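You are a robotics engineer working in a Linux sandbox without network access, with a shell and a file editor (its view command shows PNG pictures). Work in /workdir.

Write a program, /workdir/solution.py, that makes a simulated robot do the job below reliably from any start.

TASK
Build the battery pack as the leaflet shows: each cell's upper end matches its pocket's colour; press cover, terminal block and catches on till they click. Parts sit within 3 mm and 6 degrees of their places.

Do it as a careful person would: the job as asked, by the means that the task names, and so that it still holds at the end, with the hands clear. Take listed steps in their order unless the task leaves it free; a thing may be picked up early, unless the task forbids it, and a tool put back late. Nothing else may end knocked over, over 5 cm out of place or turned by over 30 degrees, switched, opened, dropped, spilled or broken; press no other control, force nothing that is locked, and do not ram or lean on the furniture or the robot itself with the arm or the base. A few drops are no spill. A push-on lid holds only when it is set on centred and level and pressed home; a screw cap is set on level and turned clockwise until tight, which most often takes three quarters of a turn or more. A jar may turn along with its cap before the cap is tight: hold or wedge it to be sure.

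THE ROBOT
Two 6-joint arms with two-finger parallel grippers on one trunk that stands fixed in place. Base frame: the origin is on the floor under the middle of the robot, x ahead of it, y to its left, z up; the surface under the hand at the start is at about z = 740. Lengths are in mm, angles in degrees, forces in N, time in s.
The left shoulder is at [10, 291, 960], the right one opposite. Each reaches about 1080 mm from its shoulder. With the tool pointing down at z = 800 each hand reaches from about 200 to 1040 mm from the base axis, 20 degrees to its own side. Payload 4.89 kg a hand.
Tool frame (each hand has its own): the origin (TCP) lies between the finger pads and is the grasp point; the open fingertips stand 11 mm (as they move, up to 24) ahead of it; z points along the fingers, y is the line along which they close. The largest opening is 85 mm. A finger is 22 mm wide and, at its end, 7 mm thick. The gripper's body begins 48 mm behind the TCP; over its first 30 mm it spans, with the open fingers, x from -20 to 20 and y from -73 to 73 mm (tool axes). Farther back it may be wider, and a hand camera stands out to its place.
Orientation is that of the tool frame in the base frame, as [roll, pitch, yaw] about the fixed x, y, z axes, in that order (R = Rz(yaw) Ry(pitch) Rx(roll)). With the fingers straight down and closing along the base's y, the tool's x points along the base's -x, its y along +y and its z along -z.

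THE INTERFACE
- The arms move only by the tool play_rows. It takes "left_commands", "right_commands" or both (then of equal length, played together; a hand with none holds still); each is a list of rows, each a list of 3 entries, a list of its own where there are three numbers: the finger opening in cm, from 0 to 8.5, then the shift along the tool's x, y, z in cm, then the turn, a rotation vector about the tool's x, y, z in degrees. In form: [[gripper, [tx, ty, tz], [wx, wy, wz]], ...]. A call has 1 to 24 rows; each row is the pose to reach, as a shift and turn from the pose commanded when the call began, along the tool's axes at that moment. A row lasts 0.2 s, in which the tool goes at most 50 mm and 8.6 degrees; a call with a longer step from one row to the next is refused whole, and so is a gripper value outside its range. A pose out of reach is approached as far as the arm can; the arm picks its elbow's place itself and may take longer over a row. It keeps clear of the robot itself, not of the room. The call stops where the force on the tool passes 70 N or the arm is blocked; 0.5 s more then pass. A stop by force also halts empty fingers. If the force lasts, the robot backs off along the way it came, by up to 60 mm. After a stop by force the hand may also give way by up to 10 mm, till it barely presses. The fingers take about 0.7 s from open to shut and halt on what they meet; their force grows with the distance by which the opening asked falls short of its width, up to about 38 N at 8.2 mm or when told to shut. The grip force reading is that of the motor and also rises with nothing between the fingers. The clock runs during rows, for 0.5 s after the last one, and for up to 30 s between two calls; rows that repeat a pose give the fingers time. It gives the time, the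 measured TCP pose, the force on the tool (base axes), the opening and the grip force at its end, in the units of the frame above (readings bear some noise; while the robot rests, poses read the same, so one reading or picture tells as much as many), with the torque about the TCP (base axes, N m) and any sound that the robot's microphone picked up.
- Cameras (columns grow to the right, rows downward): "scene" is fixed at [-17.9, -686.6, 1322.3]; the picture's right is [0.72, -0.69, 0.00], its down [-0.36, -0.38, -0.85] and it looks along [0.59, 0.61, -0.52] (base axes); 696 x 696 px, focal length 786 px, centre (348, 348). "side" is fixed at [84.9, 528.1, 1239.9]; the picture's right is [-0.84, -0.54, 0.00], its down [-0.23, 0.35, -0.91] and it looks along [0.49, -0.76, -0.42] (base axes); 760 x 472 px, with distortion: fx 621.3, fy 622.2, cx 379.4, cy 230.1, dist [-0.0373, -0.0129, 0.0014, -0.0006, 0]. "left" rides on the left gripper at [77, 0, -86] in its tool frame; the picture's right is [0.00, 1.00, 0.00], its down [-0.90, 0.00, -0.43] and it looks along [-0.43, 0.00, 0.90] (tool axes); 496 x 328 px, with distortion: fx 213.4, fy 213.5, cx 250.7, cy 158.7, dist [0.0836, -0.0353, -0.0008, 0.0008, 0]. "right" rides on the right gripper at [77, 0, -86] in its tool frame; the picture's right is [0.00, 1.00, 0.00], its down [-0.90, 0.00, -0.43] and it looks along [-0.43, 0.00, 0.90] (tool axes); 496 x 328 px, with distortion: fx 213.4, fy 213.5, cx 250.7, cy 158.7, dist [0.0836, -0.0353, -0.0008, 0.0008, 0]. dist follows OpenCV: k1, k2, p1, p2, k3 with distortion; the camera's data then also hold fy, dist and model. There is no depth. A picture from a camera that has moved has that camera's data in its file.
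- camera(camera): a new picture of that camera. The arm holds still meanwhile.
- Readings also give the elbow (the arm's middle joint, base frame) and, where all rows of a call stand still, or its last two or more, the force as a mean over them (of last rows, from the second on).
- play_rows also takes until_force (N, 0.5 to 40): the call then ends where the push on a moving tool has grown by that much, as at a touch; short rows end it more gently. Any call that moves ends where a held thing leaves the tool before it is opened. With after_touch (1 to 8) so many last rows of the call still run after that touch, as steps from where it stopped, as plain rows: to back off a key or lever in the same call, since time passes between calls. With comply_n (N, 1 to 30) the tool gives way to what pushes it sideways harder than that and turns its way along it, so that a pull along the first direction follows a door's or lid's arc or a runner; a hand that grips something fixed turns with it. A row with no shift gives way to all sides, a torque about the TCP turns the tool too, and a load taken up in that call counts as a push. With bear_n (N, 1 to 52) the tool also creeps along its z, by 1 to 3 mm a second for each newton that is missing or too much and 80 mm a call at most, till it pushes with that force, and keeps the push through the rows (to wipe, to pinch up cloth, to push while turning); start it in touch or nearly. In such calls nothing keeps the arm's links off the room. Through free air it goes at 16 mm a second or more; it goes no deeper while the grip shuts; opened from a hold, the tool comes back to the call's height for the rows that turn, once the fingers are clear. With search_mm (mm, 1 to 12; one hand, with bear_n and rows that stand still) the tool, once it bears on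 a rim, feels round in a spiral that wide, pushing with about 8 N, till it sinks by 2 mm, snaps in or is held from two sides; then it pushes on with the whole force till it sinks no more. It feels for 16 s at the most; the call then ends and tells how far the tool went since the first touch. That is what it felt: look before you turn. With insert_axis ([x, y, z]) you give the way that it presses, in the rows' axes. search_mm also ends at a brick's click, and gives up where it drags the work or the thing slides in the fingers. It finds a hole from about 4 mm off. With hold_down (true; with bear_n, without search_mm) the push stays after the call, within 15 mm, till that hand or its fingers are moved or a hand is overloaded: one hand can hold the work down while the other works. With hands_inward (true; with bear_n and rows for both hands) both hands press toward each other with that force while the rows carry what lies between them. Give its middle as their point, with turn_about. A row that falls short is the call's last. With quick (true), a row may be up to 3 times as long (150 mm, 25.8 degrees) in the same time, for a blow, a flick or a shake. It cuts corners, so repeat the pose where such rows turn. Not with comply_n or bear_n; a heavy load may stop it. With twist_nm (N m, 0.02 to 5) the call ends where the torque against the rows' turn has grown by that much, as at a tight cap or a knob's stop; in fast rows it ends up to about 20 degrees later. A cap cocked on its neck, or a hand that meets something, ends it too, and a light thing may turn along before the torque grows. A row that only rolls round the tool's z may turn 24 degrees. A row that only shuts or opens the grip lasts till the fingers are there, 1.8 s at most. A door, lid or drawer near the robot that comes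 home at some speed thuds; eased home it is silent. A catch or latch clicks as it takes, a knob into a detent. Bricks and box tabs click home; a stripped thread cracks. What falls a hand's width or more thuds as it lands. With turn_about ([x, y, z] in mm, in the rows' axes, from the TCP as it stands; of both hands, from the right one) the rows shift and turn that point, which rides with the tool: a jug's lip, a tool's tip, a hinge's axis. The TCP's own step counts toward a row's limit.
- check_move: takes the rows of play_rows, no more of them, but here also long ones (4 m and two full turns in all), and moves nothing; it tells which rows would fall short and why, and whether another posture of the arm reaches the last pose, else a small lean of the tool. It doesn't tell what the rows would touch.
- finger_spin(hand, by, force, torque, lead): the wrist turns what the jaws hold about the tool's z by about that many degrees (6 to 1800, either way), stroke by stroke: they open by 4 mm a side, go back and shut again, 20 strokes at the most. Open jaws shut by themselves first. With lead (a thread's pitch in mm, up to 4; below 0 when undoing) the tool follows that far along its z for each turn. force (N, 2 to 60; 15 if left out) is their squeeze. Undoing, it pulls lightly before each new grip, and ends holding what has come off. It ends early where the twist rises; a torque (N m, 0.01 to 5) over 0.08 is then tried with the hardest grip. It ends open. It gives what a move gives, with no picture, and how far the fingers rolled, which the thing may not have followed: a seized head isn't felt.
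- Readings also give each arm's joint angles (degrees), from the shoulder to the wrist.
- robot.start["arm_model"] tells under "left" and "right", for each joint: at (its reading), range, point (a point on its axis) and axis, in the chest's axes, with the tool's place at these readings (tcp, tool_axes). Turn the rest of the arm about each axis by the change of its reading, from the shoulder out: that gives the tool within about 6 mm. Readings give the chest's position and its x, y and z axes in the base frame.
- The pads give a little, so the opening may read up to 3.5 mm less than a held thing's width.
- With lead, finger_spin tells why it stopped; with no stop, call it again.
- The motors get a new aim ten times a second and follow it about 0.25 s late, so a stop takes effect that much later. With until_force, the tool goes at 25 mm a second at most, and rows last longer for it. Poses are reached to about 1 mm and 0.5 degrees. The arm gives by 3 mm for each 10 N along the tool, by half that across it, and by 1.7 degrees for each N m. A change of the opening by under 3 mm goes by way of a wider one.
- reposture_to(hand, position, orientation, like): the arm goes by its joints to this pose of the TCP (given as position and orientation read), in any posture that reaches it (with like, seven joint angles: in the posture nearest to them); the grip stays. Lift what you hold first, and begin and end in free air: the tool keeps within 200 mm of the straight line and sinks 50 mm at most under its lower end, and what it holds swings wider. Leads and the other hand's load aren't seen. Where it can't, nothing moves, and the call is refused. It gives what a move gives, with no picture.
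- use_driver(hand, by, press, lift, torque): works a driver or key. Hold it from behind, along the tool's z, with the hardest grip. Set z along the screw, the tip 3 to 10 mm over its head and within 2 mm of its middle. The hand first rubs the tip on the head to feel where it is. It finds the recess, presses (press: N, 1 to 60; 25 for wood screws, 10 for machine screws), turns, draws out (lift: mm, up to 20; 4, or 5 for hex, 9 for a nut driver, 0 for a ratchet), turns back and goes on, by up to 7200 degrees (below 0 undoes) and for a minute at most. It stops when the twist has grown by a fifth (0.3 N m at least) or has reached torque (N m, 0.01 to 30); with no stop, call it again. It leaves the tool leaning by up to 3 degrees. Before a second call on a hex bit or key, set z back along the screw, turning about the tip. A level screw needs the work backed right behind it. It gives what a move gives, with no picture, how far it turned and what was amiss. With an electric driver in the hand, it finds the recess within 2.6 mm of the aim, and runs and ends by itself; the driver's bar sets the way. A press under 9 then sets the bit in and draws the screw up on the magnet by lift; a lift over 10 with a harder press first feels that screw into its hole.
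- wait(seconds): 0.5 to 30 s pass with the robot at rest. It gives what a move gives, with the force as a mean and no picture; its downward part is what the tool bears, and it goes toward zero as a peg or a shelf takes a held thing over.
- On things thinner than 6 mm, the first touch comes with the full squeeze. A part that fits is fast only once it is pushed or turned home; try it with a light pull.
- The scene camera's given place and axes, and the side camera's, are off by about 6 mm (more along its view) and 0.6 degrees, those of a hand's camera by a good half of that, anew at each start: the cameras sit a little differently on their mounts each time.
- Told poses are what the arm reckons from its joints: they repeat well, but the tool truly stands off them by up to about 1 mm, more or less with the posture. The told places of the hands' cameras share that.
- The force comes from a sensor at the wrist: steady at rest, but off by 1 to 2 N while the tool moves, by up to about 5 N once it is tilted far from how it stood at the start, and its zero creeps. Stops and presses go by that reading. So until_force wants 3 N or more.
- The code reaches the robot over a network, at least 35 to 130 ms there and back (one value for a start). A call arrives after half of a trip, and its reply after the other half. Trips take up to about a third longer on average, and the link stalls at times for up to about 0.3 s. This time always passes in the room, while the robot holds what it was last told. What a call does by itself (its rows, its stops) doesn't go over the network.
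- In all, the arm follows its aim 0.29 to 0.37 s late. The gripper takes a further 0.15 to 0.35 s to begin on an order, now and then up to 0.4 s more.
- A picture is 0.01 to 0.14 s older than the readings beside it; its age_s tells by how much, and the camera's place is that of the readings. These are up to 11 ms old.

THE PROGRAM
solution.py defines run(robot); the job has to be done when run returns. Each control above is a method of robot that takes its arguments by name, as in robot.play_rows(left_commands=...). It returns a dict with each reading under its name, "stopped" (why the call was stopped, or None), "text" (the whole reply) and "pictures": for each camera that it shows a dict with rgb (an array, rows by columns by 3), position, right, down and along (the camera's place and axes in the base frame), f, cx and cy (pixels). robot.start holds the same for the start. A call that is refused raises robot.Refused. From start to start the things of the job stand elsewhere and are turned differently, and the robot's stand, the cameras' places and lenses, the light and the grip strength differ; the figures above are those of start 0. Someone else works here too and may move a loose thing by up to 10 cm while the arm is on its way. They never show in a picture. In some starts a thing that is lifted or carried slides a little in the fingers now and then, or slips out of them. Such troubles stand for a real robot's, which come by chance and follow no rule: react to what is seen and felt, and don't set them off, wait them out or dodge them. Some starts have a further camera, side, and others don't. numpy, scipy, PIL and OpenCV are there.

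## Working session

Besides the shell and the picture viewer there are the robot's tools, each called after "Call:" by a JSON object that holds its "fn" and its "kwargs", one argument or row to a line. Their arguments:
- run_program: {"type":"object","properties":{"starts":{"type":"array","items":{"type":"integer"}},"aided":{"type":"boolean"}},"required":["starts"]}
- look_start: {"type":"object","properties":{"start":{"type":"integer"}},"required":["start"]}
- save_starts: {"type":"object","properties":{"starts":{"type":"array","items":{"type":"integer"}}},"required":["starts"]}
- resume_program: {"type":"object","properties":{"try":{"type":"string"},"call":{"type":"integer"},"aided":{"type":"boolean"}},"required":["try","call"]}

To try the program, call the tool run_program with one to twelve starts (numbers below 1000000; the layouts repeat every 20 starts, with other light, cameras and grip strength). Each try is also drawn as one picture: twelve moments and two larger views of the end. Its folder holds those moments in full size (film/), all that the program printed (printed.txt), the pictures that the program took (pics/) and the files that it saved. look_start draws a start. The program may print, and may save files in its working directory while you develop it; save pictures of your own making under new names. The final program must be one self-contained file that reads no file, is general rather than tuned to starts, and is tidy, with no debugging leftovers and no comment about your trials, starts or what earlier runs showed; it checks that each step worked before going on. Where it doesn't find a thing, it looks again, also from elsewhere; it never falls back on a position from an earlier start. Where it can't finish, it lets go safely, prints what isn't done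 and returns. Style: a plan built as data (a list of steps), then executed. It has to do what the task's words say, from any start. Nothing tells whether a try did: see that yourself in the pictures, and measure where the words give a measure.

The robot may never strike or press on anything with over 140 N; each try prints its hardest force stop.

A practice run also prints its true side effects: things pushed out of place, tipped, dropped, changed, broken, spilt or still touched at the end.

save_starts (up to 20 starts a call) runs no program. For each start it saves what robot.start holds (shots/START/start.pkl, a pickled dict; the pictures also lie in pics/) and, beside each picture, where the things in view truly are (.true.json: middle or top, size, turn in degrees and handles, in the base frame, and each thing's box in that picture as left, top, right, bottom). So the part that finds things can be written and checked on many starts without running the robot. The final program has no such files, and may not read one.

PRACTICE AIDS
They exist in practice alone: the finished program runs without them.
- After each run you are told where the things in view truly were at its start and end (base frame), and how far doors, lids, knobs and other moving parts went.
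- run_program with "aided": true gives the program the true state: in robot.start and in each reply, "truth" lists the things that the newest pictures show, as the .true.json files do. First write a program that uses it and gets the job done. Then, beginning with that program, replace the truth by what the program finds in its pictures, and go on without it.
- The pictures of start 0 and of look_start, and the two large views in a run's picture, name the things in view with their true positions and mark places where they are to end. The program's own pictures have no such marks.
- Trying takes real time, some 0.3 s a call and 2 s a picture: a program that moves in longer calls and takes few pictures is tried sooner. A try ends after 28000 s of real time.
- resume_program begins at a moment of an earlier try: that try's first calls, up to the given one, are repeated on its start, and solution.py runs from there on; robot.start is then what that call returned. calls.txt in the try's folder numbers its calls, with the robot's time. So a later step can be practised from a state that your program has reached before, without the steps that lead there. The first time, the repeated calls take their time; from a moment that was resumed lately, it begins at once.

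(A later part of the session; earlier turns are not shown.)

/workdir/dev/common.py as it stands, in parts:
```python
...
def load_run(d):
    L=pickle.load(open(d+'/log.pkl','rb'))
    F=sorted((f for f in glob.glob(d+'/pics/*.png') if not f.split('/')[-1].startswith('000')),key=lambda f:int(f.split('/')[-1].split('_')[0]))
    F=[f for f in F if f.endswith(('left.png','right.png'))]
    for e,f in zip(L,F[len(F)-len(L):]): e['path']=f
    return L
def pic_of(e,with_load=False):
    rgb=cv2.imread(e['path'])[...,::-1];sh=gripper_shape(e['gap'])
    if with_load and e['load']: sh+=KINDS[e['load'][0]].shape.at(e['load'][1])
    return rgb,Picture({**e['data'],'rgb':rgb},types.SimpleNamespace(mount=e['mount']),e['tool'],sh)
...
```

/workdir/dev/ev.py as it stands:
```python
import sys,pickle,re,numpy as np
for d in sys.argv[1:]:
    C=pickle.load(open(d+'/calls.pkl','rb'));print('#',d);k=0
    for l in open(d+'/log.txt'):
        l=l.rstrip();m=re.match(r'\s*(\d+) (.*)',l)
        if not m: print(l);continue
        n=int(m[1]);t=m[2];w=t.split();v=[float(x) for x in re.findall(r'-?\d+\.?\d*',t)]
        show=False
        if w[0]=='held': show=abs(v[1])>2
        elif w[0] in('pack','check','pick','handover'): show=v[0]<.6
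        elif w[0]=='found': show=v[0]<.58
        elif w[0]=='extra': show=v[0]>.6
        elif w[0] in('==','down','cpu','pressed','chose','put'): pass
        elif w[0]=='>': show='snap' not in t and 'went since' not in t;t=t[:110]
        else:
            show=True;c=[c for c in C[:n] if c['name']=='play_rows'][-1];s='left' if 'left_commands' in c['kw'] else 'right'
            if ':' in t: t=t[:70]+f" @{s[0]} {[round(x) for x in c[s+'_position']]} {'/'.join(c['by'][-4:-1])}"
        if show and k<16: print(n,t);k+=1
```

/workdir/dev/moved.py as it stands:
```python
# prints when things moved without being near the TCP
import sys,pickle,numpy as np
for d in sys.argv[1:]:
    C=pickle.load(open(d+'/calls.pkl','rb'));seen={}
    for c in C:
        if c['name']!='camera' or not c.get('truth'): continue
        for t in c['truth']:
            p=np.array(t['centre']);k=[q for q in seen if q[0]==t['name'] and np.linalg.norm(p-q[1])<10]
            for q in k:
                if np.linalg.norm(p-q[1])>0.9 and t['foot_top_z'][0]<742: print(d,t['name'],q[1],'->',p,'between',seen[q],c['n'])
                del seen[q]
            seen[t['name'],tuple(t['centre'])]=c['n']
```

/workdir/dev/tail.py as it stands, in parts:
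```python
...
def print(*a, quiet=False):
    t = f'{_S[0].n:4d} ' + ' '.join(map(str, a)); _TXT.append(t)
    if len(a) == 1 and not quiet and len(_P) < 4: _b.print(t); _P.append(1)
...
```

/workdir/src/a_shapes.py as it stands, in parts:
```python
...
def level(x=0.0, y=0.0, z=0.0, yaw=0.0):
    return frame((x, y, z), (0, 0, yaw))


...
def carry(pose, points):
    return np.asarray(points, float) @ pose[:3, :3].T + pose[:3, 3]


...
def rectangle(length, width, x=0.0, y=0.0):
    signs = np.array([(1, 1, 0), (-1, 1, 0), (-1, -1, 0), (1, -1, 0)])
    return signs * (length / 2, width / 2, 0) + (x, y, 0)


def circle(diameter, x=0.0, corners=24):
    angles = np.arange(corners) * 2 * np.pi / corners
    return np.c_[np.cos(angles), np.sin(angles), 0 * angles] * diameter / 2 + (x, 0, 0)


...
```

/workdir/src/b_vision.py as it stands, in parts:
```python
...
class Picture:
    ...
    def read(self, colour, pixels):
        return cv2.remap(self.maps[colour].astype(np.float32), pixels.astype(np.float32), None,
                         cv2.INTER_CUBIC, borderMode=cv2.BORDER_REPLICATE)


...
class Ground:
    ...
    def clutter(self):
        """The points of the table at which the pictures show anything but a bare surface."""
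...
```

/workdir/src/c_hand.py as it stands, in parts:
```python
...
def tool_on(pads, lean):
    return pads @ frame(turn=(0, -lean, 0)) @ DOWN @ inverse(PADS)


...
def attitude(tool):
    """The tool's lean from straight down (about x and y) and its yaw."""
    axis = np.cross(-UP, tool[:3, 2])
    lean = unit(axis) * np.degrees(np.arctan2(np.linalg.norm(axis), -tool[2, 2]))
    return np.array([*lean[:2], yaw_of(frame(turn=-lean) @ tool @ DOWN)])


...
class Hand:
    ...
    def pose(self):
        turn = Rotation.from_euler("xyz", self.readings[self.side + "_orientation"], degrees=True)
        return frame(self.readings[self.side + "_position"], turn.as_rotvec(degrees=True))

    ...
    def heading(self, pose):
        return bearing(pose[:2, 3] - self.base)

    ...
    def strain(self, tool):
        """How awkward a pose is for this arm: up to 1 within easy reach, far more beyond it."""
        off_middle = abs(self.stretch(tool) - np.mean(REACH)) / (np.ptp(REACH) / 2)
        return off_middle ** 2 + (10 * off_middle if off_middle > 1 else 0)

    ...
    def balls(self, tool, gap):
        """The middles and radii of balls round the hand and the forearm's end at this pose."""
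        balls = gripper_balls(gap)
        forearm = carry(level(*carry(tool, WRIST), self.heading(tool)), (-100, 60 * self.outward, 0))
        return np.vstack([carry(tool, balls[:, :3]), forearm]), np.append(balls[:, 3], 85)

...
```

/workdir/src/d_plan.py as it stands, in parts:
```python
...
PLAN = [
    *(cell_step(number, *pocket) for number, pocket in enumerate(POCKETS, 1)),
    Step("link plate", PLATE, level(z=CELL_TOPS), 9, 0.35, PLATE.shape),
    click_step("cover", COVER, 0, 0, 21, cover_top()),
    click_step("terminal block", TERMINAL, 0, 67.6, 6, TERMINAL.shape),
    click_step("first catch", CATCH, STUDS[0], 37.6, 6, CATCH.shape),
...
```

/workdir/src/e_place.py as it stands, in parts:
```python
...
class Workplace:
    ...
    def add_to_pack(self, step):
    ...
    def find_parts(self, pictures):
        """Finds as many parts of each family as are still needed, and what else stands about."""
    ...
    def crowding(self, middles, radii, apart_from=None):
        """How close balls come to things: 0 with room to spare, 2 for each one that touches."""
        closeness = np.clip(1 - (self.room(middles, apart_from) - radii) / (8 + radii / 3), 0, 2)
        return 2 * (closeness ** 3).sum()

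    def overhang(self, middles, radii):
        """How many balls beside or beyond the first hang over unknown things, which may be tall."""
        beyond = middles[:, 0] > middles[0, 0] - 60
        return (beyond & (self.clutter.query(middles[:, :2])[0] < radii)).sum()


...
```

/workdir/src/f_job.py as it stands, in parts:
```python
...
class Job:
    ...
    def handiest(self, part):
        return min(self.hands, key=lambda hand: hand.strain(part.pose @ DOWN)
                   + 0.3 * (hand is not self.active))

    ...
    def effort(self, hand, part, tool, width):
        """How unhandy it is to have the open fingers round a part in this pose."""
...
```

Call:
{"fn": "run_program", "kwargs": {
  "starts": [3,5,10,11,12,13,18,8],
  "aided": true
}}

```text
start 3: the program ran to its end; ended at 766 s after 423 calls; force stops 0; side effects: none; picture: runs/012_start3/film.png
truly, at the start (base frame, mm): battery shell middle [381.0, -78.0, 767.0], turned -112.0 degrees; battery cell middle [362.0, 40.0, 761.0], turned -75.0 degrees; battery cell middle [607.0, 217.0, 761.0], turned 99.0 degrees; battery cell middle [428.0, 195.0, 761.0], turned -44.0 degrees; battery cell middle [418.0, 103.0, 761.0], turned 43.0 degrees; battery cell middle [538.0, 230.0, 761.0], turned 98.0 degrees; battery cell middle [297.0, 222.0, 761.0], turned -84.0 degrees; battery cell middle [347.0, 158.0, 761.0], turned 103.0 degrees; battery cell middle [383.0, 210.0, 761.0], turned -99.0 degrees; battery cell middle [444.0, 148.0, 761.0], turned 88.0 degrees; battery cell middle [560.0, 123.0, 761.0], turned 165.0 degrees; link plate middle [571.0, 3.0, 747.0], turned -106.0 degrees; battery cover middle [523.0, -162.0, 777.0], turned -47.0 degrees; terminal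 block middle [256.0, 19.0, 747.0], turned 26.0 degrees; release catch middle [489.0, 69.0, 749.0], turned -114.0 degrees; release catch middle [314.0, -184.0, 749.0], turned -7.0 degrees
truly, at the end (base frame, mm): battery shell middle [382.0, -81.0, 767.0], turned -111.0 degrees; battery cell middle [385.0, -110.0, 765.0], turned -22.0 degrees; battery cell middle [413.0, -37.0, 765.0], turned 153.0 degrees; battery cell middle [351.0, -125.0, 765.0], turned 12.0 degrees; battery cell middle [389.0, -28.0, 765.0], turned 124.0 degrees; battery cell middle [394.0, -86.0, 765.0], turned 167.0 degrees; battery cell middle [370.0, -76.0, 765.0], turned -7.0 degrees; battery cell middle [379.0, -52.0, 765.0], turned 153.0 degrees; battery cell middle [360.0, -101.0, 765.0], turned 48.0 degrees; battery cell middle [376.0, -135.0, 765.0], turned 172.0 degrees; battery cell middle [403.0, -61.0, 765.0], turned -110.0 degrees; link plate middle [383.0, -80.0, 794.0], turned -111.0 degrees; battery cover middle [382.0, -81.0, 805.0], turned -111.0 degrees; terminal block middle [382.0, -81.0, 842.0], turned 70.0 degrees; release catch middle [399.0, -37.0, 814.0], turned -111.0 degrees; release catch middle [365.0, -124.0, 814.0], turned -111.0 degrees
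 423 The battery pack is built.

start 5: the program ran to its end; ended at 957 s after 497 calls; force stops 0; side effects: none; picture: runs/012_start5/film.png
truly, at the start (base frame, mm): battery shell middle [341.0, 79.0, 767.0], turned -162.0 degrees; battery cell middle [608.0, 86.0, 761.0], turned -128.0 degrees; battery cell middle [528.0, 31.0, 761.0], turned 101.0 degrees; battery cell middle [432.0, -106.0, 761.0], turned -50.0 degrees; battery cell middle [264.0, 166.0, 761.0], turned 137.0 degrees; battery cell middle [552.0, 136.0, 761.0], turned 115.0 degrees; battery cell middle [483.0, 12.0, 761.0], turned 95.0 degrees; battery cell middle [463.0, 60.0, 761.0], turned 56.0 degrees; battery cell middle [363.0, -64.0, 761.0], turned 143.0 degrees; battery cell middle [357.0, 169.0, 761.0], turned 127.0 degrees; battery cell middle [452.0, 130.0, 761.0], turned 146.0 degrees; link plate middle [332.0, -289.0, 747.0], turned -160.0 degrees; battery cover middle [577.0, -175.0, 777.0], turned -152.0 degrees; terminal block middle [331.0, -114.0, 747.0], turned 105.0 degrees; release catch middle [452.0, -199.0, 749.0], turned -128.0 degrees; release catch middle [593.0, 23.0, 749.0], turned -165.0 degrees
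truly, at the end (base frame, mm): battery shell middle [341.0, 79.0, 767.0], turned -162.0 degrees; battery cell middle [288.0, 76.0, 765.0], turned 169.0 degrees; battery cell middle [395.0, 83.0, 765.0], turned 104.0 degrees; battery cell middle [312.0, 84.0, 765.0], turned -146.0 degrees; battery cell middle [320.0, 58.0, 765.0], turned 140.0 degrees; battery cell middle [362.0, 100.0, 765.0], turned 129.0 degrees; battery cell middle [370.0, 75.0, 765.0], turned 127.0 degrees; battery cell middle [345.0, 66.0, 765.0], turned 74.0 degrees; battery cell middle [337.0, 92.0, 765.0], turned 94.0 degrees; battery cell middle [296.0, 51.0, 765.0], turned 160.0 degrees; battery cell middle [387.0, 107.0, 765.0], turned 179.0 degrees; link plate middle [342.0, 80.0, 794.0], turned -162.0 degrees; battery cover middle [341.0, 80.0, 805.0], turned -161.0 degrees; terminal block middle [341.0, 80.0, 842.0], turned 19.0 degrees; release catch middle [296.0, 65.0, 814.0], turned -161.0 degrees; release catch middle [385.0, 95.0, 814.0], turned -161.0 degrees
  92 cell 3: the cell, blue end up slipped out of the fingers
  93 cell 3: the left arm was stopped on its way
 228 cell 8: the cell, red end up slipped out of the fingers
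 497 The battery pack is built.

start 10: the program ran to its end; ended at 804 s after 433 calls; force stops 0; side effects: none; picture: runs/012_start10/film.png
truly, at the start (base frame, mm): battery shell middle [530.0, -93.0, 767.0], turned 165.0 degrees; battery cell middle [708.0, 21.0, 761.0], turned 126.0 degrees; battery cell middle [602.0, -10.0, 761.0], turned 111.0 degrees; battery cell middle [426.0, -79.0, 761.0], turned -3.0 degrees; battery cell middle [657.0, 147.0, 761.0], turned 105.0 degrees; battery cell middle [677.0, -40.0, 761.0], turned 118.0 degrees; battery cell middle [504.0, 145.0, 761.0], turned -179.0 degrees; battery cell middle [643.0, -104.0, 761.0], turned 89.0 degrees; battery cell middle [603.0, 131.0, 761.0], turned -138.0 degrees; battery cell middle [483.0, 0.0, 761.0], turned 112.0 degrees; battery cell middle [711.0, -147.0, 761.0], turned 171.0 degrees; link plate middle [439.0, -223.0, 747.0], turned -89.0 degrees; battery cover middle [541.0, -292.0, 777.0], turned 62.0 degrees; terminal block middle [497.0, 79.0, 747.0], turned -99.0 degrees; release catch middle [661.0, -283.0, 749.0], turned -52.0 degrees; release catch middle [717.0, -353.0, 749.0], turned -177.0 degrees
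truly, at the end (base frame, mm): battery shell middle [530.0, -91.0, 767.0], turned 164.0 degrees; battery cell middle [508.0, -71.0, 765.0], turned 10.0 degrees; battery cell middle [475.0, -88.0, 765.0], turned 169.0 degrees; battery cell middle [551.0, -111.0, 765.0], turned -5.0 degrees; battery cell middle [483.0, -64.0, 765.0], turned -23.0 degrees; battery cell middle [558.0, -86.0, 765.0], turned 23.0 degrees; battery cell middle [501.0, -96.0, 765.0], turned -151.0 degrees; battery cell middle [576.0, -118.0, 765.0], turned 13.0 degrees; battery cell middle [533.0, -78.0, 765.0], turned -74.0 degrees; battery cell middle [526.0, -103.0, 765.0], turned 170.0 degrees; battery cell middle [583.0, -93.0, 765.0], turned 122.0 degrees; link plate middle [530.0, -90.0, 794.0], turned -16.0 degrees; battery cover middle [530.0, -91.0, 805.0], turned 164.0 degrees; terminal block middle [530.0, -91.0, 842.0], turned 164.0 degrees; release catch middle [575.0, -104.0, 814.0], turned -16.0 degrees; release catch middle [485.0, -78.0, 814.0], turned -16.0 degrees
 433 The battery pack is built.

start 11: the program ran to its end; ended at 810 s after 432 calls; force stops 0; side effects: none; picture: runs/012_start11/film.png
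truly, at the start (base frame, mm): battery shell middle [293.0, -89.0, 767.0], turned -52.0 degrees; battery cell middle [373.0, 273.0, 761.0], turned -132.0 degrees; battery cell middle [487.0, 185.0, 761.0], turned 67.0 degrees; battery cell middle [259.0, 97.0, 761.0], turned 91.0 degrees; battery cell middle [308.0, 133.0, 761.0], turned -5.0 degrees; battery cell middle [616.0, 199.0, 761.0], turned 92.0 degrees; battery cell middle [326.0, 300.0, 761.0], turned -136.0 degrees; battery cell middle [441.0, 194.0, 761.0], turned 71.0 degrees; battery cell middle [575.0, 180.0, 761.0], turned -5.0 degrees; battery cell middle [446.0, 327.0, 761.0], turned 67.0 degrees; battery cell middle [412.0, 88.0, 761.0], turned -59.0 degrees; link plate middle [428.0, -56.0, 747.0], turned -81.0 degrees; battery cover middle [554.0, -13.0, 777.0], turned 56.0 degrees; terminal block middle [368.0, 140.0, 747.0], turned -110.0 degrees; release catch middle [422.0, 148.0, 749.0], turned -66.0 degrees; release catch middle [576.0, -187.0, 749.0], turned -165.0 degrees
truly, at the end (base frame, mm): battery shell middle [294.0, -88.0, 767.0], turned -50.0 degrees; battery cell middle [284.0, -96.0, 765.0], turned 135.0 degrees; battery cell middle [304.0, -80.0, 765.0], turned 17.0 degrees; battery cell middle [301.0, -117.0, 765.0], turned -162.0 degrees; battery cell middle [250.0, -56.0, 765.0], turned -44.0 degrees; battery cell middle [271.0, -39.0, 765.0], turned 27.0 degrees; battery cell middle [318.0, -137.0, 765.0], turned 164.0 degrees; battery cell middle [338.0, -120.0, 765.0], turned 35.0 degrees; battery cell middle [288.0, -59.0, 765.0], turned -41.0 degrees; battery cell middle [268.0, -76.0, 765.0], turned 3.0 degrees; battery cell middle [321.0, -100.0, 765.0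], turned -125.0 degrees; link plate middle [295.0, -88.0, 794.0], turned -51.0 degrees; battery cover middle [294.0, -88.0, 805.0], turned 129.0 degrees; terminal block middle [294.0, -88.0, 842.0], turned -50.0 degrees; release catch middle [265.0, -52.0, 814.0], turned -50.0 degrees; release catch middle [324.0, -124.0, 814.0], turned 130.0 degrees
 432 The battery pack is built.

start 12: the program ran to its end; ended at 948 s after 496 calls; force stops 0; side effects: none; picture: runs/012_start12/film.png
truly, at the start (base frame, mm): battery shell middle [522.0, -67.0, 767.0], turned -174.0 degrees; battery cell middle [519.0, 48.0, 761.0], turned -57.0 degrees; battery cell middle [657.0, 135.0, 761.0], turned 74.0 degrees; battery cell middle [426.0, 60.0, 761.0], turned 93.0 degrees; battery cell middle [612.0, 237.0, 761.0], turned 135.0 degrees; battery cell middle [707.0, 83.0, 761.0], turned 67.0 degrees; battery cell middle [555.0, 152.0, 761.0], turned -117.0 degrees; battery cell middle [537.0, 100.0, 761.0], turned 129.0 degrees; battery cell middle [629.0, 52.0, 761.0], turned -145.0 degrees; battery cell middle [438.0, 154.0, 761.0], turned 127.0 degrees; battery cell middle [641.0, -56.0, 761.0], turned 30.0 degrees; link plate middle [440.0, -181.0, 747.0], turned 150.0 degrees; battery cover middle [578.0, -194.0, 777.0], turned -80.0 degrees; terminal block middle [673.0, -142.0, 747.0], turned -15.0 degrees; release catch middle [494.0, -274.0, 749.0], turned 144.0 degrees; release catch middle [450.0, -287.0, 749.0], turned 85.0 degrees
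truly, at the end (base frame, mm): battery shell middle [519.0, -67.0, 767.0], turned -174.0 degrees; battery cell middle [546.0, -78.0, 765.0], turned -10.0 degrees; battery cell middle [520.0, -80.0, 765.0], turned 49.0 degrees; battery cell middle [570.0, -49.0, 765.0], turned 116.0 degrees; battery cell middle [466.0, -60.0, 765.0], turned 54.0 degrees; battery cell middle [544.0, -52.0, 765.0], turned 57.0 degrees; battery cell middle [492.0, -57.0, 765.0], turned -16.0 degrees; battery cell middle [572.0, -75.0, 765.0], turned 118.0 degrees; battery cell middle [494.0, -83.0, 765.0], turned -155.0 degrees; battery cell middle [468.0, -85.0, 765.0], turned 148.0 degrees; battery cell middle [518.0, -54.0, 765.0], turned 42.0 degrees; link plate middle [519.0, -67.0, 794.0], turned -175.0 degrees; battery cover middle [519.0, -67.0, 805.0], turned -175.0 degrees; terminal block middle [519.0, -67.0, 842.0], turned 5.0 degrees; release catch middle [566.0, -63.0, 814.0], turned -175.0 degrees; release catch middle [472.0, -71.0, 814.0], turned 5.0 degrees
 152 cell 6: the fingers missed the cell, red end up
 232 cell 8: the cell, red end up slipped out of the fingers
 496 The battery pack is built.

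start 13: the program ran to its end; ended at 744 s after 407 calls; force stops 0; side effects: none; picture: runs/012_start13/film.png
truly, at the start (base frame, mm): battery shell middle [431.0, 177.0, 767.0], turned -154.0 degrees; battery cell middle [508.0, 28.0, 761.0], turned -158.0 degrees; battery cell middle [733.0, 137.0, 761.0], turned 116.0 degrees; battery cell middle [591.0, -23.0, 761.0], turned 145.0 degrees; battery cell middle [718.0, -179.0, 761.0], turned -32.0 degrees; battery cell middle [648.0, 185.0, 761.0], turned 67.0 degrees; battery cell middle [700.0, 198.0, 761.0], turned -100.0 degrees; battery cell middle [630.0, 35.0, 761.0], turned 100.0 degrees; battery cell middle [541.0, 133.0, 761.0], turned -39.0 degrees; battery cell middle [462.0, 81.0, 761.0], turned 105.0 degrees; battery cell middle [497.0, -197.0, 761.0], turned 151.0 degrees; link plate middle [591.0, -158.0, 747.0], turned 107.0 degrees; battery cover middle [371.0, -283.0, 777.0], turned 93.0 degrees; terminal block middle [706.0, 90.0, 747.0], turned 90.0 degrees; release catch middle [682.0, -38.0, 749.0], turned 136.0 degrees; release catch middle [402.0, -66.0, 749.0], turned 1.0 degrees
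truly, at the end (base frame, mm): battery shell middle [430.0, 177.0, 767.0], turned -154.0 degrees; battery cell middle [459.0, 176.0, 765.0], turned -115.0 degrees; battery cell middle [447.0, 200.0, 765.0], turned 139.0 degrees; battery cell middle [424.0, 188.0, 765.0], turned 172.0 degrees; battery cell middle [400.0, 176.0, 765.0], turned -173.0 degrees; battery cell middle [483.0, 188.0, 765.0], turned 79.0 degrees; battery cell middle [471.0, 212.0, 765.0], turned -60.0 degrees; battery cell middle [388.0, 141.0, 765.0], turned 141.0 degrees; battery cell middle [412.0, 153.0, 765.0], turned -27.0 degrees; battery cell middle [435.0, 165.0, 765.0], turned 116.0 degrees; battery cell middle [376.0, 165.0, 765.0], turned 154.0 degrees; link plate middle [429.0, 177.0, 794.0], turned -154.0 degrees; battery cover middle [430.0, 177.0, 805.0], turned 26.0 degrees; terminal block middle [430.0, 177.0, 842.0], turned 27.0 degrees; release catch middle [388.0, 156.0, 814.0], turned -153.0 degrees; release catch middle [472.0, 198.0, 814.0], turned 27.0 degrees
 407 The battery pack is built.

start 18: the program ran to its end; ended at 867 s after 479 calls; force stops 0; side effects: none; picture: runs/012_start18/film.png
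truly, at the start (base frame, mm): battery shell middle [317.0, 334.0, 767.0], turned -111.0 degrees; battery cell middle [479.0, 39.0, 761.0], turned -28.0 degrees; battery cell middle [579.0, 201.0, 761.0], turned 125.0 degrees; battery cell middle [554.0, 280.0, 761.0], turned -103.0 degrees; battery cell middle [390.0, 180.0, 761.0], turned -87.0 degrees; battery cell middle [522.0, 236.0, 761.0], turned 121.0 degrees; battery cell middle [564.0, 156.0, 761.0], turned 13.0 degrees; battery cell middle [436.0, 237.0, 761.0], turned 55.0 degrees; battery cell middle [513.0, -33.0, 761.0], turned 75.0 degrees; battery cell middle [484.0, 350.0, 761.0], turned 78.0 degrees; battery cell middle [294.0, -101.0, 761.0], turned -6.0 degrees; link plate middle [321.0, 52.0, 747.0], turned 158.0 degrees; battery cover middle [429.0, -93.0, 777.0], turned -115.0 degrees; terminal block middle [592.0, 77.0, 747.0], turned -156.0 degrees; release catch middle [438.0, 119.0, 749.0], turned -42.0 degrees; release catch middle [330.0, 160.0, 749.0], turned -179.0 degrees
truly, at the end (base frame, mm): battery shell middle [316.0, 332.0, 767.0], turned -110.0 degrees; battery cell middle [322.0, 385.0, 765.0], turned 0.0 degrees; battery cell middle [311.0, 278.0, 765.0], turned -149.0 degrees; battery cell middle [295.0, 311.0, 765.0], turned -173.0 degrees; battery cell middle [320.0, 302.0, 765.0], turned -32.0 degrees; battery cell middle [329.0, 327.0, 765.0], turned -168.0 degrees; battery cell middle [304.0, 336.0, 765.0], turned 80.0 degrees; battery cell middle [347.0, 376.0, 765.0], turned 111.0 degrees; battery cell middle [338.0, 352.0, 765.0], turned 161.0 degrees; battery cell middle [313.0, 361.0, 765.0], turned 115.0 degrees; battery cell middle [287.0, 287.0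, 765.0], turned -10.0 degrees; link plate middle [316.0, 331.0, 794.0], turned -110.0 degrees; battery cover middle [316.0, 332.0, 805.0], turned -110.0 degrees; terminal block middle [316.0, 332.0, 842.0], turned -109.0 degrees; release catch middle [301.0, 288.0, 814.0], turned 71.0 degrees; release catch middle [332.0, 376.0, 814.0], turned -109.0 degrees
 292 link plate: the pack is no longer where it was seen
 479 The battery pack is built.

start 8: the program ran to its end; ended at 1025 s after 881 calls; force stops 0; side effects: none; picture: runs/012_start8/film.png
truly, at the start (base frame, mm): battery shell middle [753.0, -42.0, 767.0], turned -99.0 degrees; battery cell middle [695.0, 93.0, 761.0], turned -170.0 degrees; battery cell middle [861.0, 187.0, 761.0], turned 57.0 degrees; battery cell middle [877.0, 17.0, 761.0], turned 60.0 degrees; battery cell middle [647.0, -3.0, 761.0], turned -46.0 degrees; battery cell middle [739.0, 149.0, 761.0], turned 57.0 degrees; battery cell middle [567.0, 59.0, 761.0], turned 170.0 degrees; battery cell middle [771.0, 101.0, 761.0], turned 74.0 degrees; battery cell middle [836.0, 66.0, 761.0], turned -100.0 degrees; battery cell middle [649.0, 116.0, 761.0], turned 92.0 degrees; battery cell middle [926.0, -11.0, 761.0], turned -90.0 degrees; link plate middle [885.0, -268.0, 747.0], turned 42.0 degrees; battery cover middle [865.0, -112.0, 777.0], turned -103.0 degrees; terminal block middle [637.0, -291.0, 747.0], turned -147.0 degrees; release catch middle [602.0, -107.0, 749.0], turned 161.0 degrees; release catch middle [592.0, -157.0, 749.0], turned -70.0 degrees
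truly, at the end (base frame, mm): battery shell middle [752.0, -43.0, 767.0], turned -99.0 degrees; battery cell middle [747.0, 11.0, 765.0], turned 108.0 degrees; battery cell middle [744.0, -16.0, 765.0], turned 122.0 degrees; battery cell middle [735.0, -67.0, 765.0], turned -90.0 degrees; battery cell middle [761.0, -72.0, 765.0], turned 21.0 degrees; battery cell middle [766.0, -46.0, 765.0], turned -177.0 degrees; battery cell middle [769.0, -20.0, 765.0], turned 131.0 degrees; battery cell middle [757.0, -97.0, 765.0], turned -9.0 degrees; battery cell middle [740.0, -42.0, 765.0], turned 49.0 degrees; battery cell middle [773.0, 6.0, 765.0], turned 158.0 degrees; battery cell middle [926.0, -11.0, 761.0], turned -90.0 degrees; link plate middle [885.0, -268.0, 747.0], turned 42.0 degrees; battery cover middle [865.0, -112.0, 777.0], turned -103.0 degrees; terminal block middle [637.0, -291.0, 747.0], turned -147.0 degrees; release catch middle [602.0, -107.0, 749.0], turned 161.0 degrees; release catch middle [592.0, -157.0, 749.0], turned -70.0 degrees
 334 cell 10: no arm reaches the part
 425 cell 10: no arm reaches the part
 516 cell 10: no arm reaches the part
 607 cell 10: no arm reaches the part
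```

```bash
cd /workdir; python3 dev/ev.py runs/012_start{3,5,10,11,12,13,18} | cut -c1-150; grep -m3 -A3 "== cell 10" runs/012_start8/log.txt | cut -c1-260; grep -h chose runs/012_start8/log.txt | grep -v "the pack"; python3 dev/moved.py runs/012* | grep -v shell
```

```text
# runs/012_start3
337 identify [(0, np.float64(0.86)), (3, np.float64(0.78)), (0, np.float64(0.53))] terminal block
370 identify [(0, np.float64(0.88)), (3, np.float64(0.79)), (1, np.float64(0.47))] catch
380 identify [(0, np.float64(0.92)), (3, np.float64(0.83)), (1, np.float64(0.58))] catch
423 The battery pack is built.
# runs/012_start5
46 extra terminal block on its side 0.65 [ 213. -328.]
92 cell 3: the cell, blue end up slipped out of the fingers @l [552, 135, 807] attempt/take/move
93    > stopped in row 3 (left hand): the held thing left the tool; the commanded pose is now the measured one
93 cell 3: the left arm was stopped on its way @l [552, 136, 813] take_stock/clear_hands/move
123 check 0.03 [ 0.3 -4. ]
191 held 0.88 2.3 21.6
228    > heard: thud | stopped in row 10 (right hand): the held thing left the tool; the commanded pose is now the
228 cell 8: the cell, red end up slipped out of the fingers @r [349, 66, 884] install/travel/move
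256 extra terminal block on its side 0.67 [ 214. -329.]
256 extra terminal block on its side 0.62 [ 213. -332.]
256 extra terminal block on its side 0.62 [ 213. -413.]
258 check 0.21 [ 3.2 -1.1]
411 identify [(0, np.float64(0.68)), (3, np.float64(0.62)), (0, np.float64(0.39))] terminal block
439 identify [(0, np.float64(0.84)), (3, np.float64(0.76)), (1, np.float64(0.52))] catch
449 identify [(0, np.float64(0.97)), (3, np.float64(0.87)), (1, np.float64(0.55))] catch
497 The battery pack is built.
# runs/012_start10
47 extra terminal block on its side 0.62 [ 306. -390.]
233    > the right wrist leant on something, up to 12 N
234    > the right wrist leant on something, up to 7 N
235    > the right wrist leant on something, up to 8 N
238    > right hand would fall short: row 1 (row 1: joint 3 at its end (1 is at the shoulder); short by 50.0 mm an
239    > right hand out of reach, approached as far as the arm can: row 1 (row 1: joint 3 at its end (1 is at the 
258    > left hand would fall short: row 18, 19 (row 18: joint 6 at its end (1 is at the shoulder); short by 2.0 m
259    > left hand would fall short: row 13, 14 (row 13: joint 6 at its end (1 is at the shoulder); short by 3.0 m
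260    > left hand would fall short: row 12, 13, 14 (row 12: joint 6 at its end (1 is at the shoulder); short by 3
291 held 0.68 2.5 22.0
352 identify [(0, np.float64(0.83)), (3, np.float64(0.74)), (0, np.float64(0.39))] terminal block
363 held 0.6 3.5 22.0
380 identify [(0, np.float64(0.99)), (3, np.float64(0.89)), (2, np.float64(0.63))] catch
390 identify [(0, np.float64(0.94)), (3, np.float64(0.84)), (1, np.float64(0.52))] catch
433 The battery pack is built.
# runs/012_start11
341 identify [(0, np.float64(0.81)), (3, np.float64(0.73)), (0, np.float64(0.43))] terminal block
378 identify [(0, np.float64(0.88)), (3, np.float64(0.79)), (1, np.float64(0.43))] catch
388 identify [(0, np.float64(0.93)), (3, np.float64(0.84)), (1, np.float64(0.51))] catch
432 The battery pack is built.
# runs/012_start12
152 cell 6: the fingers missed the cell, red end up @l [613, 237, 794] take/close_on/set_fingers
180 extra terminal block on its side 0.63 [ 307. -288.]
182 check 0.05 [7.2 3.8]
232    > stopped in row 7 (left hand): the held thing left the tool; the commanded pose is now the measured one
232 cell 8: the cell, red end up slipped out of the fingers @l [547, 111, 883] install/travel/move
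262 check 0.16 [8.2 0.6]
406 identify [(0, np.float64(0.81)), (3, np.float64(0.73)), (2, np.float64(0.32))] terminal block
434 identify [(0, np.float64(0.99)), (3, np.float64(0.89)), (1, np.float64(0.51))] catch
444 identify [(0, np.float64(0.99)), (3, np.float64(0.89)), (1, np.float64(0.59))] catch
496 The battery pack is built.
# runs/012_start13
327 identify [(0, np.float64(0.86)), (3, np.float64(0.77)), (2, np.float64(0.45))] terminal block
355 identify [(0, np.float64(0.87)), (3, np.float64(0.78)), (1, np.float64(0.49))] catch
365 identify [(0, np.float64(0.83)), (3, np.float64(0.75)), (1, np.float64(0.48))] catch
407 The battery pack is built.
# runs/012_start18
246    > right hand would fall short: row 16, 17, 18 (row 16: the arm would meet the other arm; short by 30.0 mm a
247    > right hand would fall short: row 16, 17, 18 (row 16: the arm would meet the other arm; short by 19.0 mm a
267    > right hand would fall short: row 12, 13, 14, 15, 16, 17 (row 12: the arm would meet the other arm; short 
287    > right hand would fall short: row 12, 13, 14, 15, 16, 17 (row 12: the arm would meet the other arm; short 
288    > right hand would fall short: row 13, 14, 15, 16, 17 (row 13: the arm would meet the other arm; short by 2
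289    > right hand would fall short: row 12, 13, 14, 15, 16, 17 (row 12: the arm would meet the other arm; short 
292 pack 0.45 [317. 333.] 0.7 right pack
292 link plate: the pack is no longer where it was seen @r [293, 405, 857] install/travel/move
331 check 0.01 [-1.8 -0. ]
340    > right hand would fall short: row 11, 12, 13, 14, 15 (row 11: the arm would meet the other arm; short by 2
341    > right hand would fall short: row 13, 14, 15, 16 (row 13: the arm would meet the other arm; short by 17.0 
342    > right hand would fall short: row 13, 14, 15, 16 (row 13: the arm would meet the other arm; short by 5.0 m
385 identify [(0, np.float64(0.69)), (3, np.float64(0.62)), (0, np.float64(0.39))] terminal block
421 identify [(0, np.float64(0.85)), (3, np.float64(0.76)), (2, np.float64(0.48))] catch
431 identify [(0, np.float64(0.92)), (3, np.float64(0.82)), (1, np.float64(0.5))] catch
479 The battery pack is built.
 273 == cell 10
 275    > right hand would fall short: row 10, 11, 12 (row 10: joint 3 at its end (1 is at the shoulder); short by 9.0 mm and 1.0 degrees; another posture of the arm reaches the last pose)
 276    > right hand would fall short: row 10, 11, 12 (row 10: joint 3 at its end (1 is at the shoulder); short by 9.0 mm and 0.0 degrees; another posture of the arm reaches the last pose)
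 277    > left hand would fall short: row 10, 11, 12 (row 10: joint 3 at its end (1 is at the shoulder); short by 21.0 mm and 1.0 degrees; another posture of the arm reaches the last pose)
  48 chose the part 0.68 left [648. 116. 794.] [ 0. -0.  0.]
  67 chose the part 0.74 left [567.  60. 794.] [ -0.  -0. -45.]
  86 chose the part 1.01 left [738. 149. 794.] [ -0.  -0. -45.]
 107 chose the part 0.9 right [646.  -2. 794.] [ 0. -0.  0.]
 126 chose the part 1.34 right [772. 101. 794.] [ 0. -0.  0.]
 146 chose the part 0.96 left [695.  93. 794.] [ 0. -0.  0.]
 165 chose the part 1.23 left [861. 188. 794.] [ 0. -0.  0.]
 184 chose the part 1.51 left [836.  67. 794.] [ -0.  -0. -60.]
 206 chose the part 44.41 left [875.  21. 794.] [ -9.  -5. -60.]
 215 chose a free place 2.52 left [730.  99. 794.] [ -4.  -9. -26.]
 222 chose the part 40.68 left [719. 100. 780.] [ -6. -29. -11.]
 230 chose a free place 3.45 left [656.  86. 764.] [ 59.  12. -78.]
 238 chose the part 20.82 left [650. 118. 770.] [-29.  -6. -78.]
 246 chose a free place 2.95 left [634.  58. 775.] [ 59.   9. -81.]
 254 chose the part 0.73 left [631.  76. 794.] [-0. -0. -6.]
runs/012_start5 battery cell (552.0, 136.0, 761.0) -> [553. 131. 761.] between 87 97
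```

```bash
cd /workdir && awk '$1>=205 && $1<=275' runs/012_start10/log.txt | cut -c1-210; python3 - <<'EOF'
import pickle
C=pickle.load(open('/workdir/runs/012_start10/calls.pkl','rb'))
for c in C[228:241]:
    if c['name']=='play_rows': print(c['n'],c['by'][-3:-1],c['time'],c['right_position'],c['right_joint angles'],c['right_elbow'],c['right_ft_force'])
EOF
```

```text
 207 check 0.92 [-0.2 -0.2]
 207 == cell 9
 208 chose the part 43.47 right [704.  17. 793.] [ 14. -14.  45.]
 210 pick 0.95 [708.  21.] 0.2 right cell, red end up
 216 chose a free place 2.45 right [602.  79. 793.] [ 14. -15.  43.]
 220 put True [ 0.4  0.5 -0.1] [606.5  83.2] -2
 223 chose the part 40.05 right [593.  84. 780.] [ -1. -30.  -2.]
 225 pick 0.97 [607.  83.] 0.8 right cell, red end up
 231 chose a free place 34.01 right [569. 104. 765.] [ 3. 60. -3.]
 233    > the right wrist leant on something, up to 12 N
 234    > the right wrist leant on something, up to 7 N
 235    > the right wrist leant on something, up to 8 N
 235 put True [-0.7 -0.2 -0.2] [550.5 105. ] -3
 238    > right hand would fall short: row 1 (row 1: joint 3 at its end (1 is at the shoulder); short by 50.0 mm and 0.0 degrees; another posture of the arm reaches the last pose)
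 239    > right hand out of reach, approached as far as the arm can: row 1 (row 1: joint 3 at its end (1 is at the shoulder); short by 20.0 mm and 0.0 degrees)
 242 chose the part 21.25 left [537. 106. 770.] [ -2. -30.  -3.]
 244 pick 0.79 [551. 105.] 0.9 left cell on its side
 250 chose a free place 7.54 left [ 500. -160.  775.] [  45.  -40. -131.]
 255 put True [ 0.6 -0.2  0.5] [ 512.1 -145.9] -131
 258    > left hand would fall short: row 18, 19 (row 18: joint 6 at its end (1 is at the shoulder); short by 2.0 mm and 100.0 degrees; another posture of the arm reaches the last pose)
 259    > left hand would fall short: row 13, 14 (row 13: joint 6 at its end (1 is at the shoulder); short by 3.0 mm and 83.0 degrees; another posture of the arm reaches the last pose)
 260    > left hand would fall short: row 12, 13, 14 (row 12: joint 6 at its end (1 is at the shoulder); short by 3.0 mm and 92.0 degrees; another posture of the arm reaches the last pose)
 261 chose the part 0.44 left [ 512. -146.  794.] [ -0.  -0. -86.]
 263 pick 0.97 [ 512. -146.] 3.0 left cell, blue end up
 269 chose the pack -122.21 left [509. -28. 885.] [-0. -0. -1.]
 271 held 0.82 -0.2 21.6
 271 pack 0.69 [529. -92.] 0.1 left pack
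 275 down False [ 0.2  0.  13.2] 0
229 ['close_on', 'set_fingers'] 414.1 [593.2, 84.3, 778.5] [39.4, 46.1, 0.0, 95.4, 164.7, 109.9, 37.5] [292.2, -219.9, 1255.0] [0.2, 1.5, 0.6]
230 ['take', 'move'] 415.4 [592.8, 83.4, 788.7] [39.3, 44.9, 0.0, 95.5, 163.7, 109.8, 37.4] [287.9, -224.8, 1260.9] [0.1, 1.0, -1.1]
232 ['travel', 'move'] 420.9 [566.5, 102.6, 855.2] [26.8, 80.4, 0.0, 5.1, 30.3, 64.4, 16.4] [431.1, -225.2, 1031.1] [-2.4, -0.2, -0.8]
233 ['set_down', 'feel'] 425.5 [568.5, 103.8, 782.8] [26.7, 85.2, 0.0, 6.1, 35.0, 64.3, 16.1] [435.1, -223.0, 996.0] [-2.8, -0.3, -0.9]
234 ['set_down', 'feel'] 427.1 [568.5, 104.1, 771.7] [26.9, 87.8, 0.0, 2.2, 33.7, 64.6, 15.9] [436.1, -222.0, 975.8] [-3.0, -0.7, -1.3]
235 ['set_down', 'feel'] 429.0 [568.2, 103.9, 764.8] [26.8, 88.4, 0.0, 2.1, 34.1, 64.6, 15.9] [436.2, -222.2, 972.2] [-2.2, -0.7, 1.3]
236 ['release', 'set_fingers'] 430.9 [568.4, 103.9, 764.9] [26.8, 87.0, 0.0, 5.1, 35.7, 64.4, 16.0] [435.8, -222.9, 983.0] [-2.7, -0.2, -1.0]
237 ['release', 'move'] 432.4 [568.6, 103.2, 794.1] [26.7, 86.1, 0.0, 2.4, 32.2, 64.4, 16.0] [436.1, -222.9, 989.2] [-2.1, -0.6, -1.2]
239 ['park', 'move'] 433.6 [568.3, 103.1, 804.4] [26.7, 85.8, 0.0, 1.6, 31.1, 64.4, 16.0] [435.0, -222.9, 991.0] [-2.5, -0.7, -0.8]
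240 ['park', 'move'] 436.4 [678.1, -250.8, 885.4] [1.6, 66.8, 0.0, 28.2, 35.2, 85.7, 0.9] [450.0, -402.1, 1126.9] [-2.8, -0.7, -1.2]
241 ['park', 'move'] 439.2 [541.4, -520.3, 1129.4] [-27.7, -2.4, 0.0, 94.3, 91.7, 89.7, -28.2] [47.0, -405.0, 1385.2] [-0.4, 0.4, 0.2]
```

```bash
cd /workdir && cat >> dev/common.py <<'EOF'
import builtins as _bb
def print(*a,quiet=False,**k):
    if not quiet: _bb.print(*a,**k)
np.set_printoptions(suppress=True)
def job_of(d,which=0):
    """a Job with the table as the survey of that run showed it"""
    L=load_run(d);M={e['side']:e['mount'] for e in L};S=[e for e in L if e['by']=='survey'][12*which:12*which+12]
    for e in S: e['mount']=M[e['side']]
    st=pickle.load(open(f'/workdir/shots/{int(d.split("start")[-1])%20}/start.pkl','rb'))
    j=Job(types.SimpleNamespace(start=st,Refused=ValueError))
    for i in S[0]['done']: j.table.add_to_pack(PLAN[i])
    j.pack.pose=next(e['pack'] for e in L if e['n']>S[-1]['n'] and e['by']!='calibrate');j.P=[pic_of(e)[1] for e in S];j.table.find_parts(j.P);j.L=L;j.S=S
    return j
def plan_view(j,k=.6):
    im=np.full((int(800*k),int(1000*k),3),255,np.uint8);U=lambda p:(int((500-p[1])*k),int((980-p[0])*k))
    for p in j.table.clutter.data: cv2.circle(im,U(p),1,(170,170,255),-1)
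    for p in j.table.spots: cv2.circle(im,U(p),1,(0,160,0),-1)
    for t in [j.pack]+j.table.loose: cv2.fillPoly(im,[np.array([U(p) for p in carry(t.pose,rectangle(*t.kind.size[:2]))])],(0,0,0))
    return im,U
EOF
cat > dev/v5.py <<'EOF'
exec(open('/workdir/dev/common.py').read())
j=job_of('/workdir/runs/012_start10');e=[e for e in j.L if e['n']==225][0]
j.table.loose=[p for p in j.table.loose if p.kind.period or any(np.linalg.norm(p.pose[:2,3]-t['centre'][:2])<8 for t in e['truth'])]
im,U=plan_view(j)
h=j.hands[1]
for tool in (tool_on(level(550,105,755.7,-3),-60),):
    for p,r in zip(*h.balls(tool,34)): cv2.circle(im,U(p),int(r*.6),(255,0,0),1)
cv2.imwrite('/workdir/dev/b.png',im)
R=[]
for s in j.table.spots:
    for sw in (-80,-50,0,50,80):
        t=tool_on(level(*s[:2],755.7,h.heading(level(*s))+sw),-60);b=h.balls(t,34);t2=tool_on(level(*s[:2],754,h.heading(level(*s))+sw),30);bl=j.handiest(j.pack);b2=bl.balls(t2,34)
        R.append((j.effort(h,None,t,22),*s[:2],attitude(t)[2],j.table.crowding(*b),j.table.overhang(*b),h.strain(t),j.effort(bl,None,t2,22),j.table.crowding(*b2),j.table.overhang(*b2)))
print(np.array(sorted(R)[:10]).round(1))
EOF
python3 dev/v5.py
```

```text
[[   2.   607.9   -1.   117.4    1.4    0.     0.3   40.9   16.     6. ]
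 [   6.8  594.    27.1  119.9    2.1    1.     0.4   34.1    9.3    6. ]
 [   6.9  595.9   10.7  118.8    2.2    1.     0.3   35.6   10.8    6. ]
 [   8.2  489.5 -257.2  100.8    7.9    0.     0.    78.1   53.2    3. ]
 [  10.   549.8   34.5  122.9    5.4    1.     0.3   62.7   22.1   10. ]
 [  10.5  620.8 -120.   -51.9    2.3    2.     0.2   38.    29.9    2. ]
 [  11.5  465.4   33.4  128.2    7.     1.     0.1    inf   24.6    9. ]
 [  12.7  541.7   34.3  123.3    8.1    1.     0.2   46.1   17.5    7. ]
 [  12.8  432.3 -150.4  115.9   12.4    0.     0.     inf   10.3    0. ]
 [  12.8  461.7    0.4  126.3    8.4    1.     0.     inf    4.4    4. ]]
```

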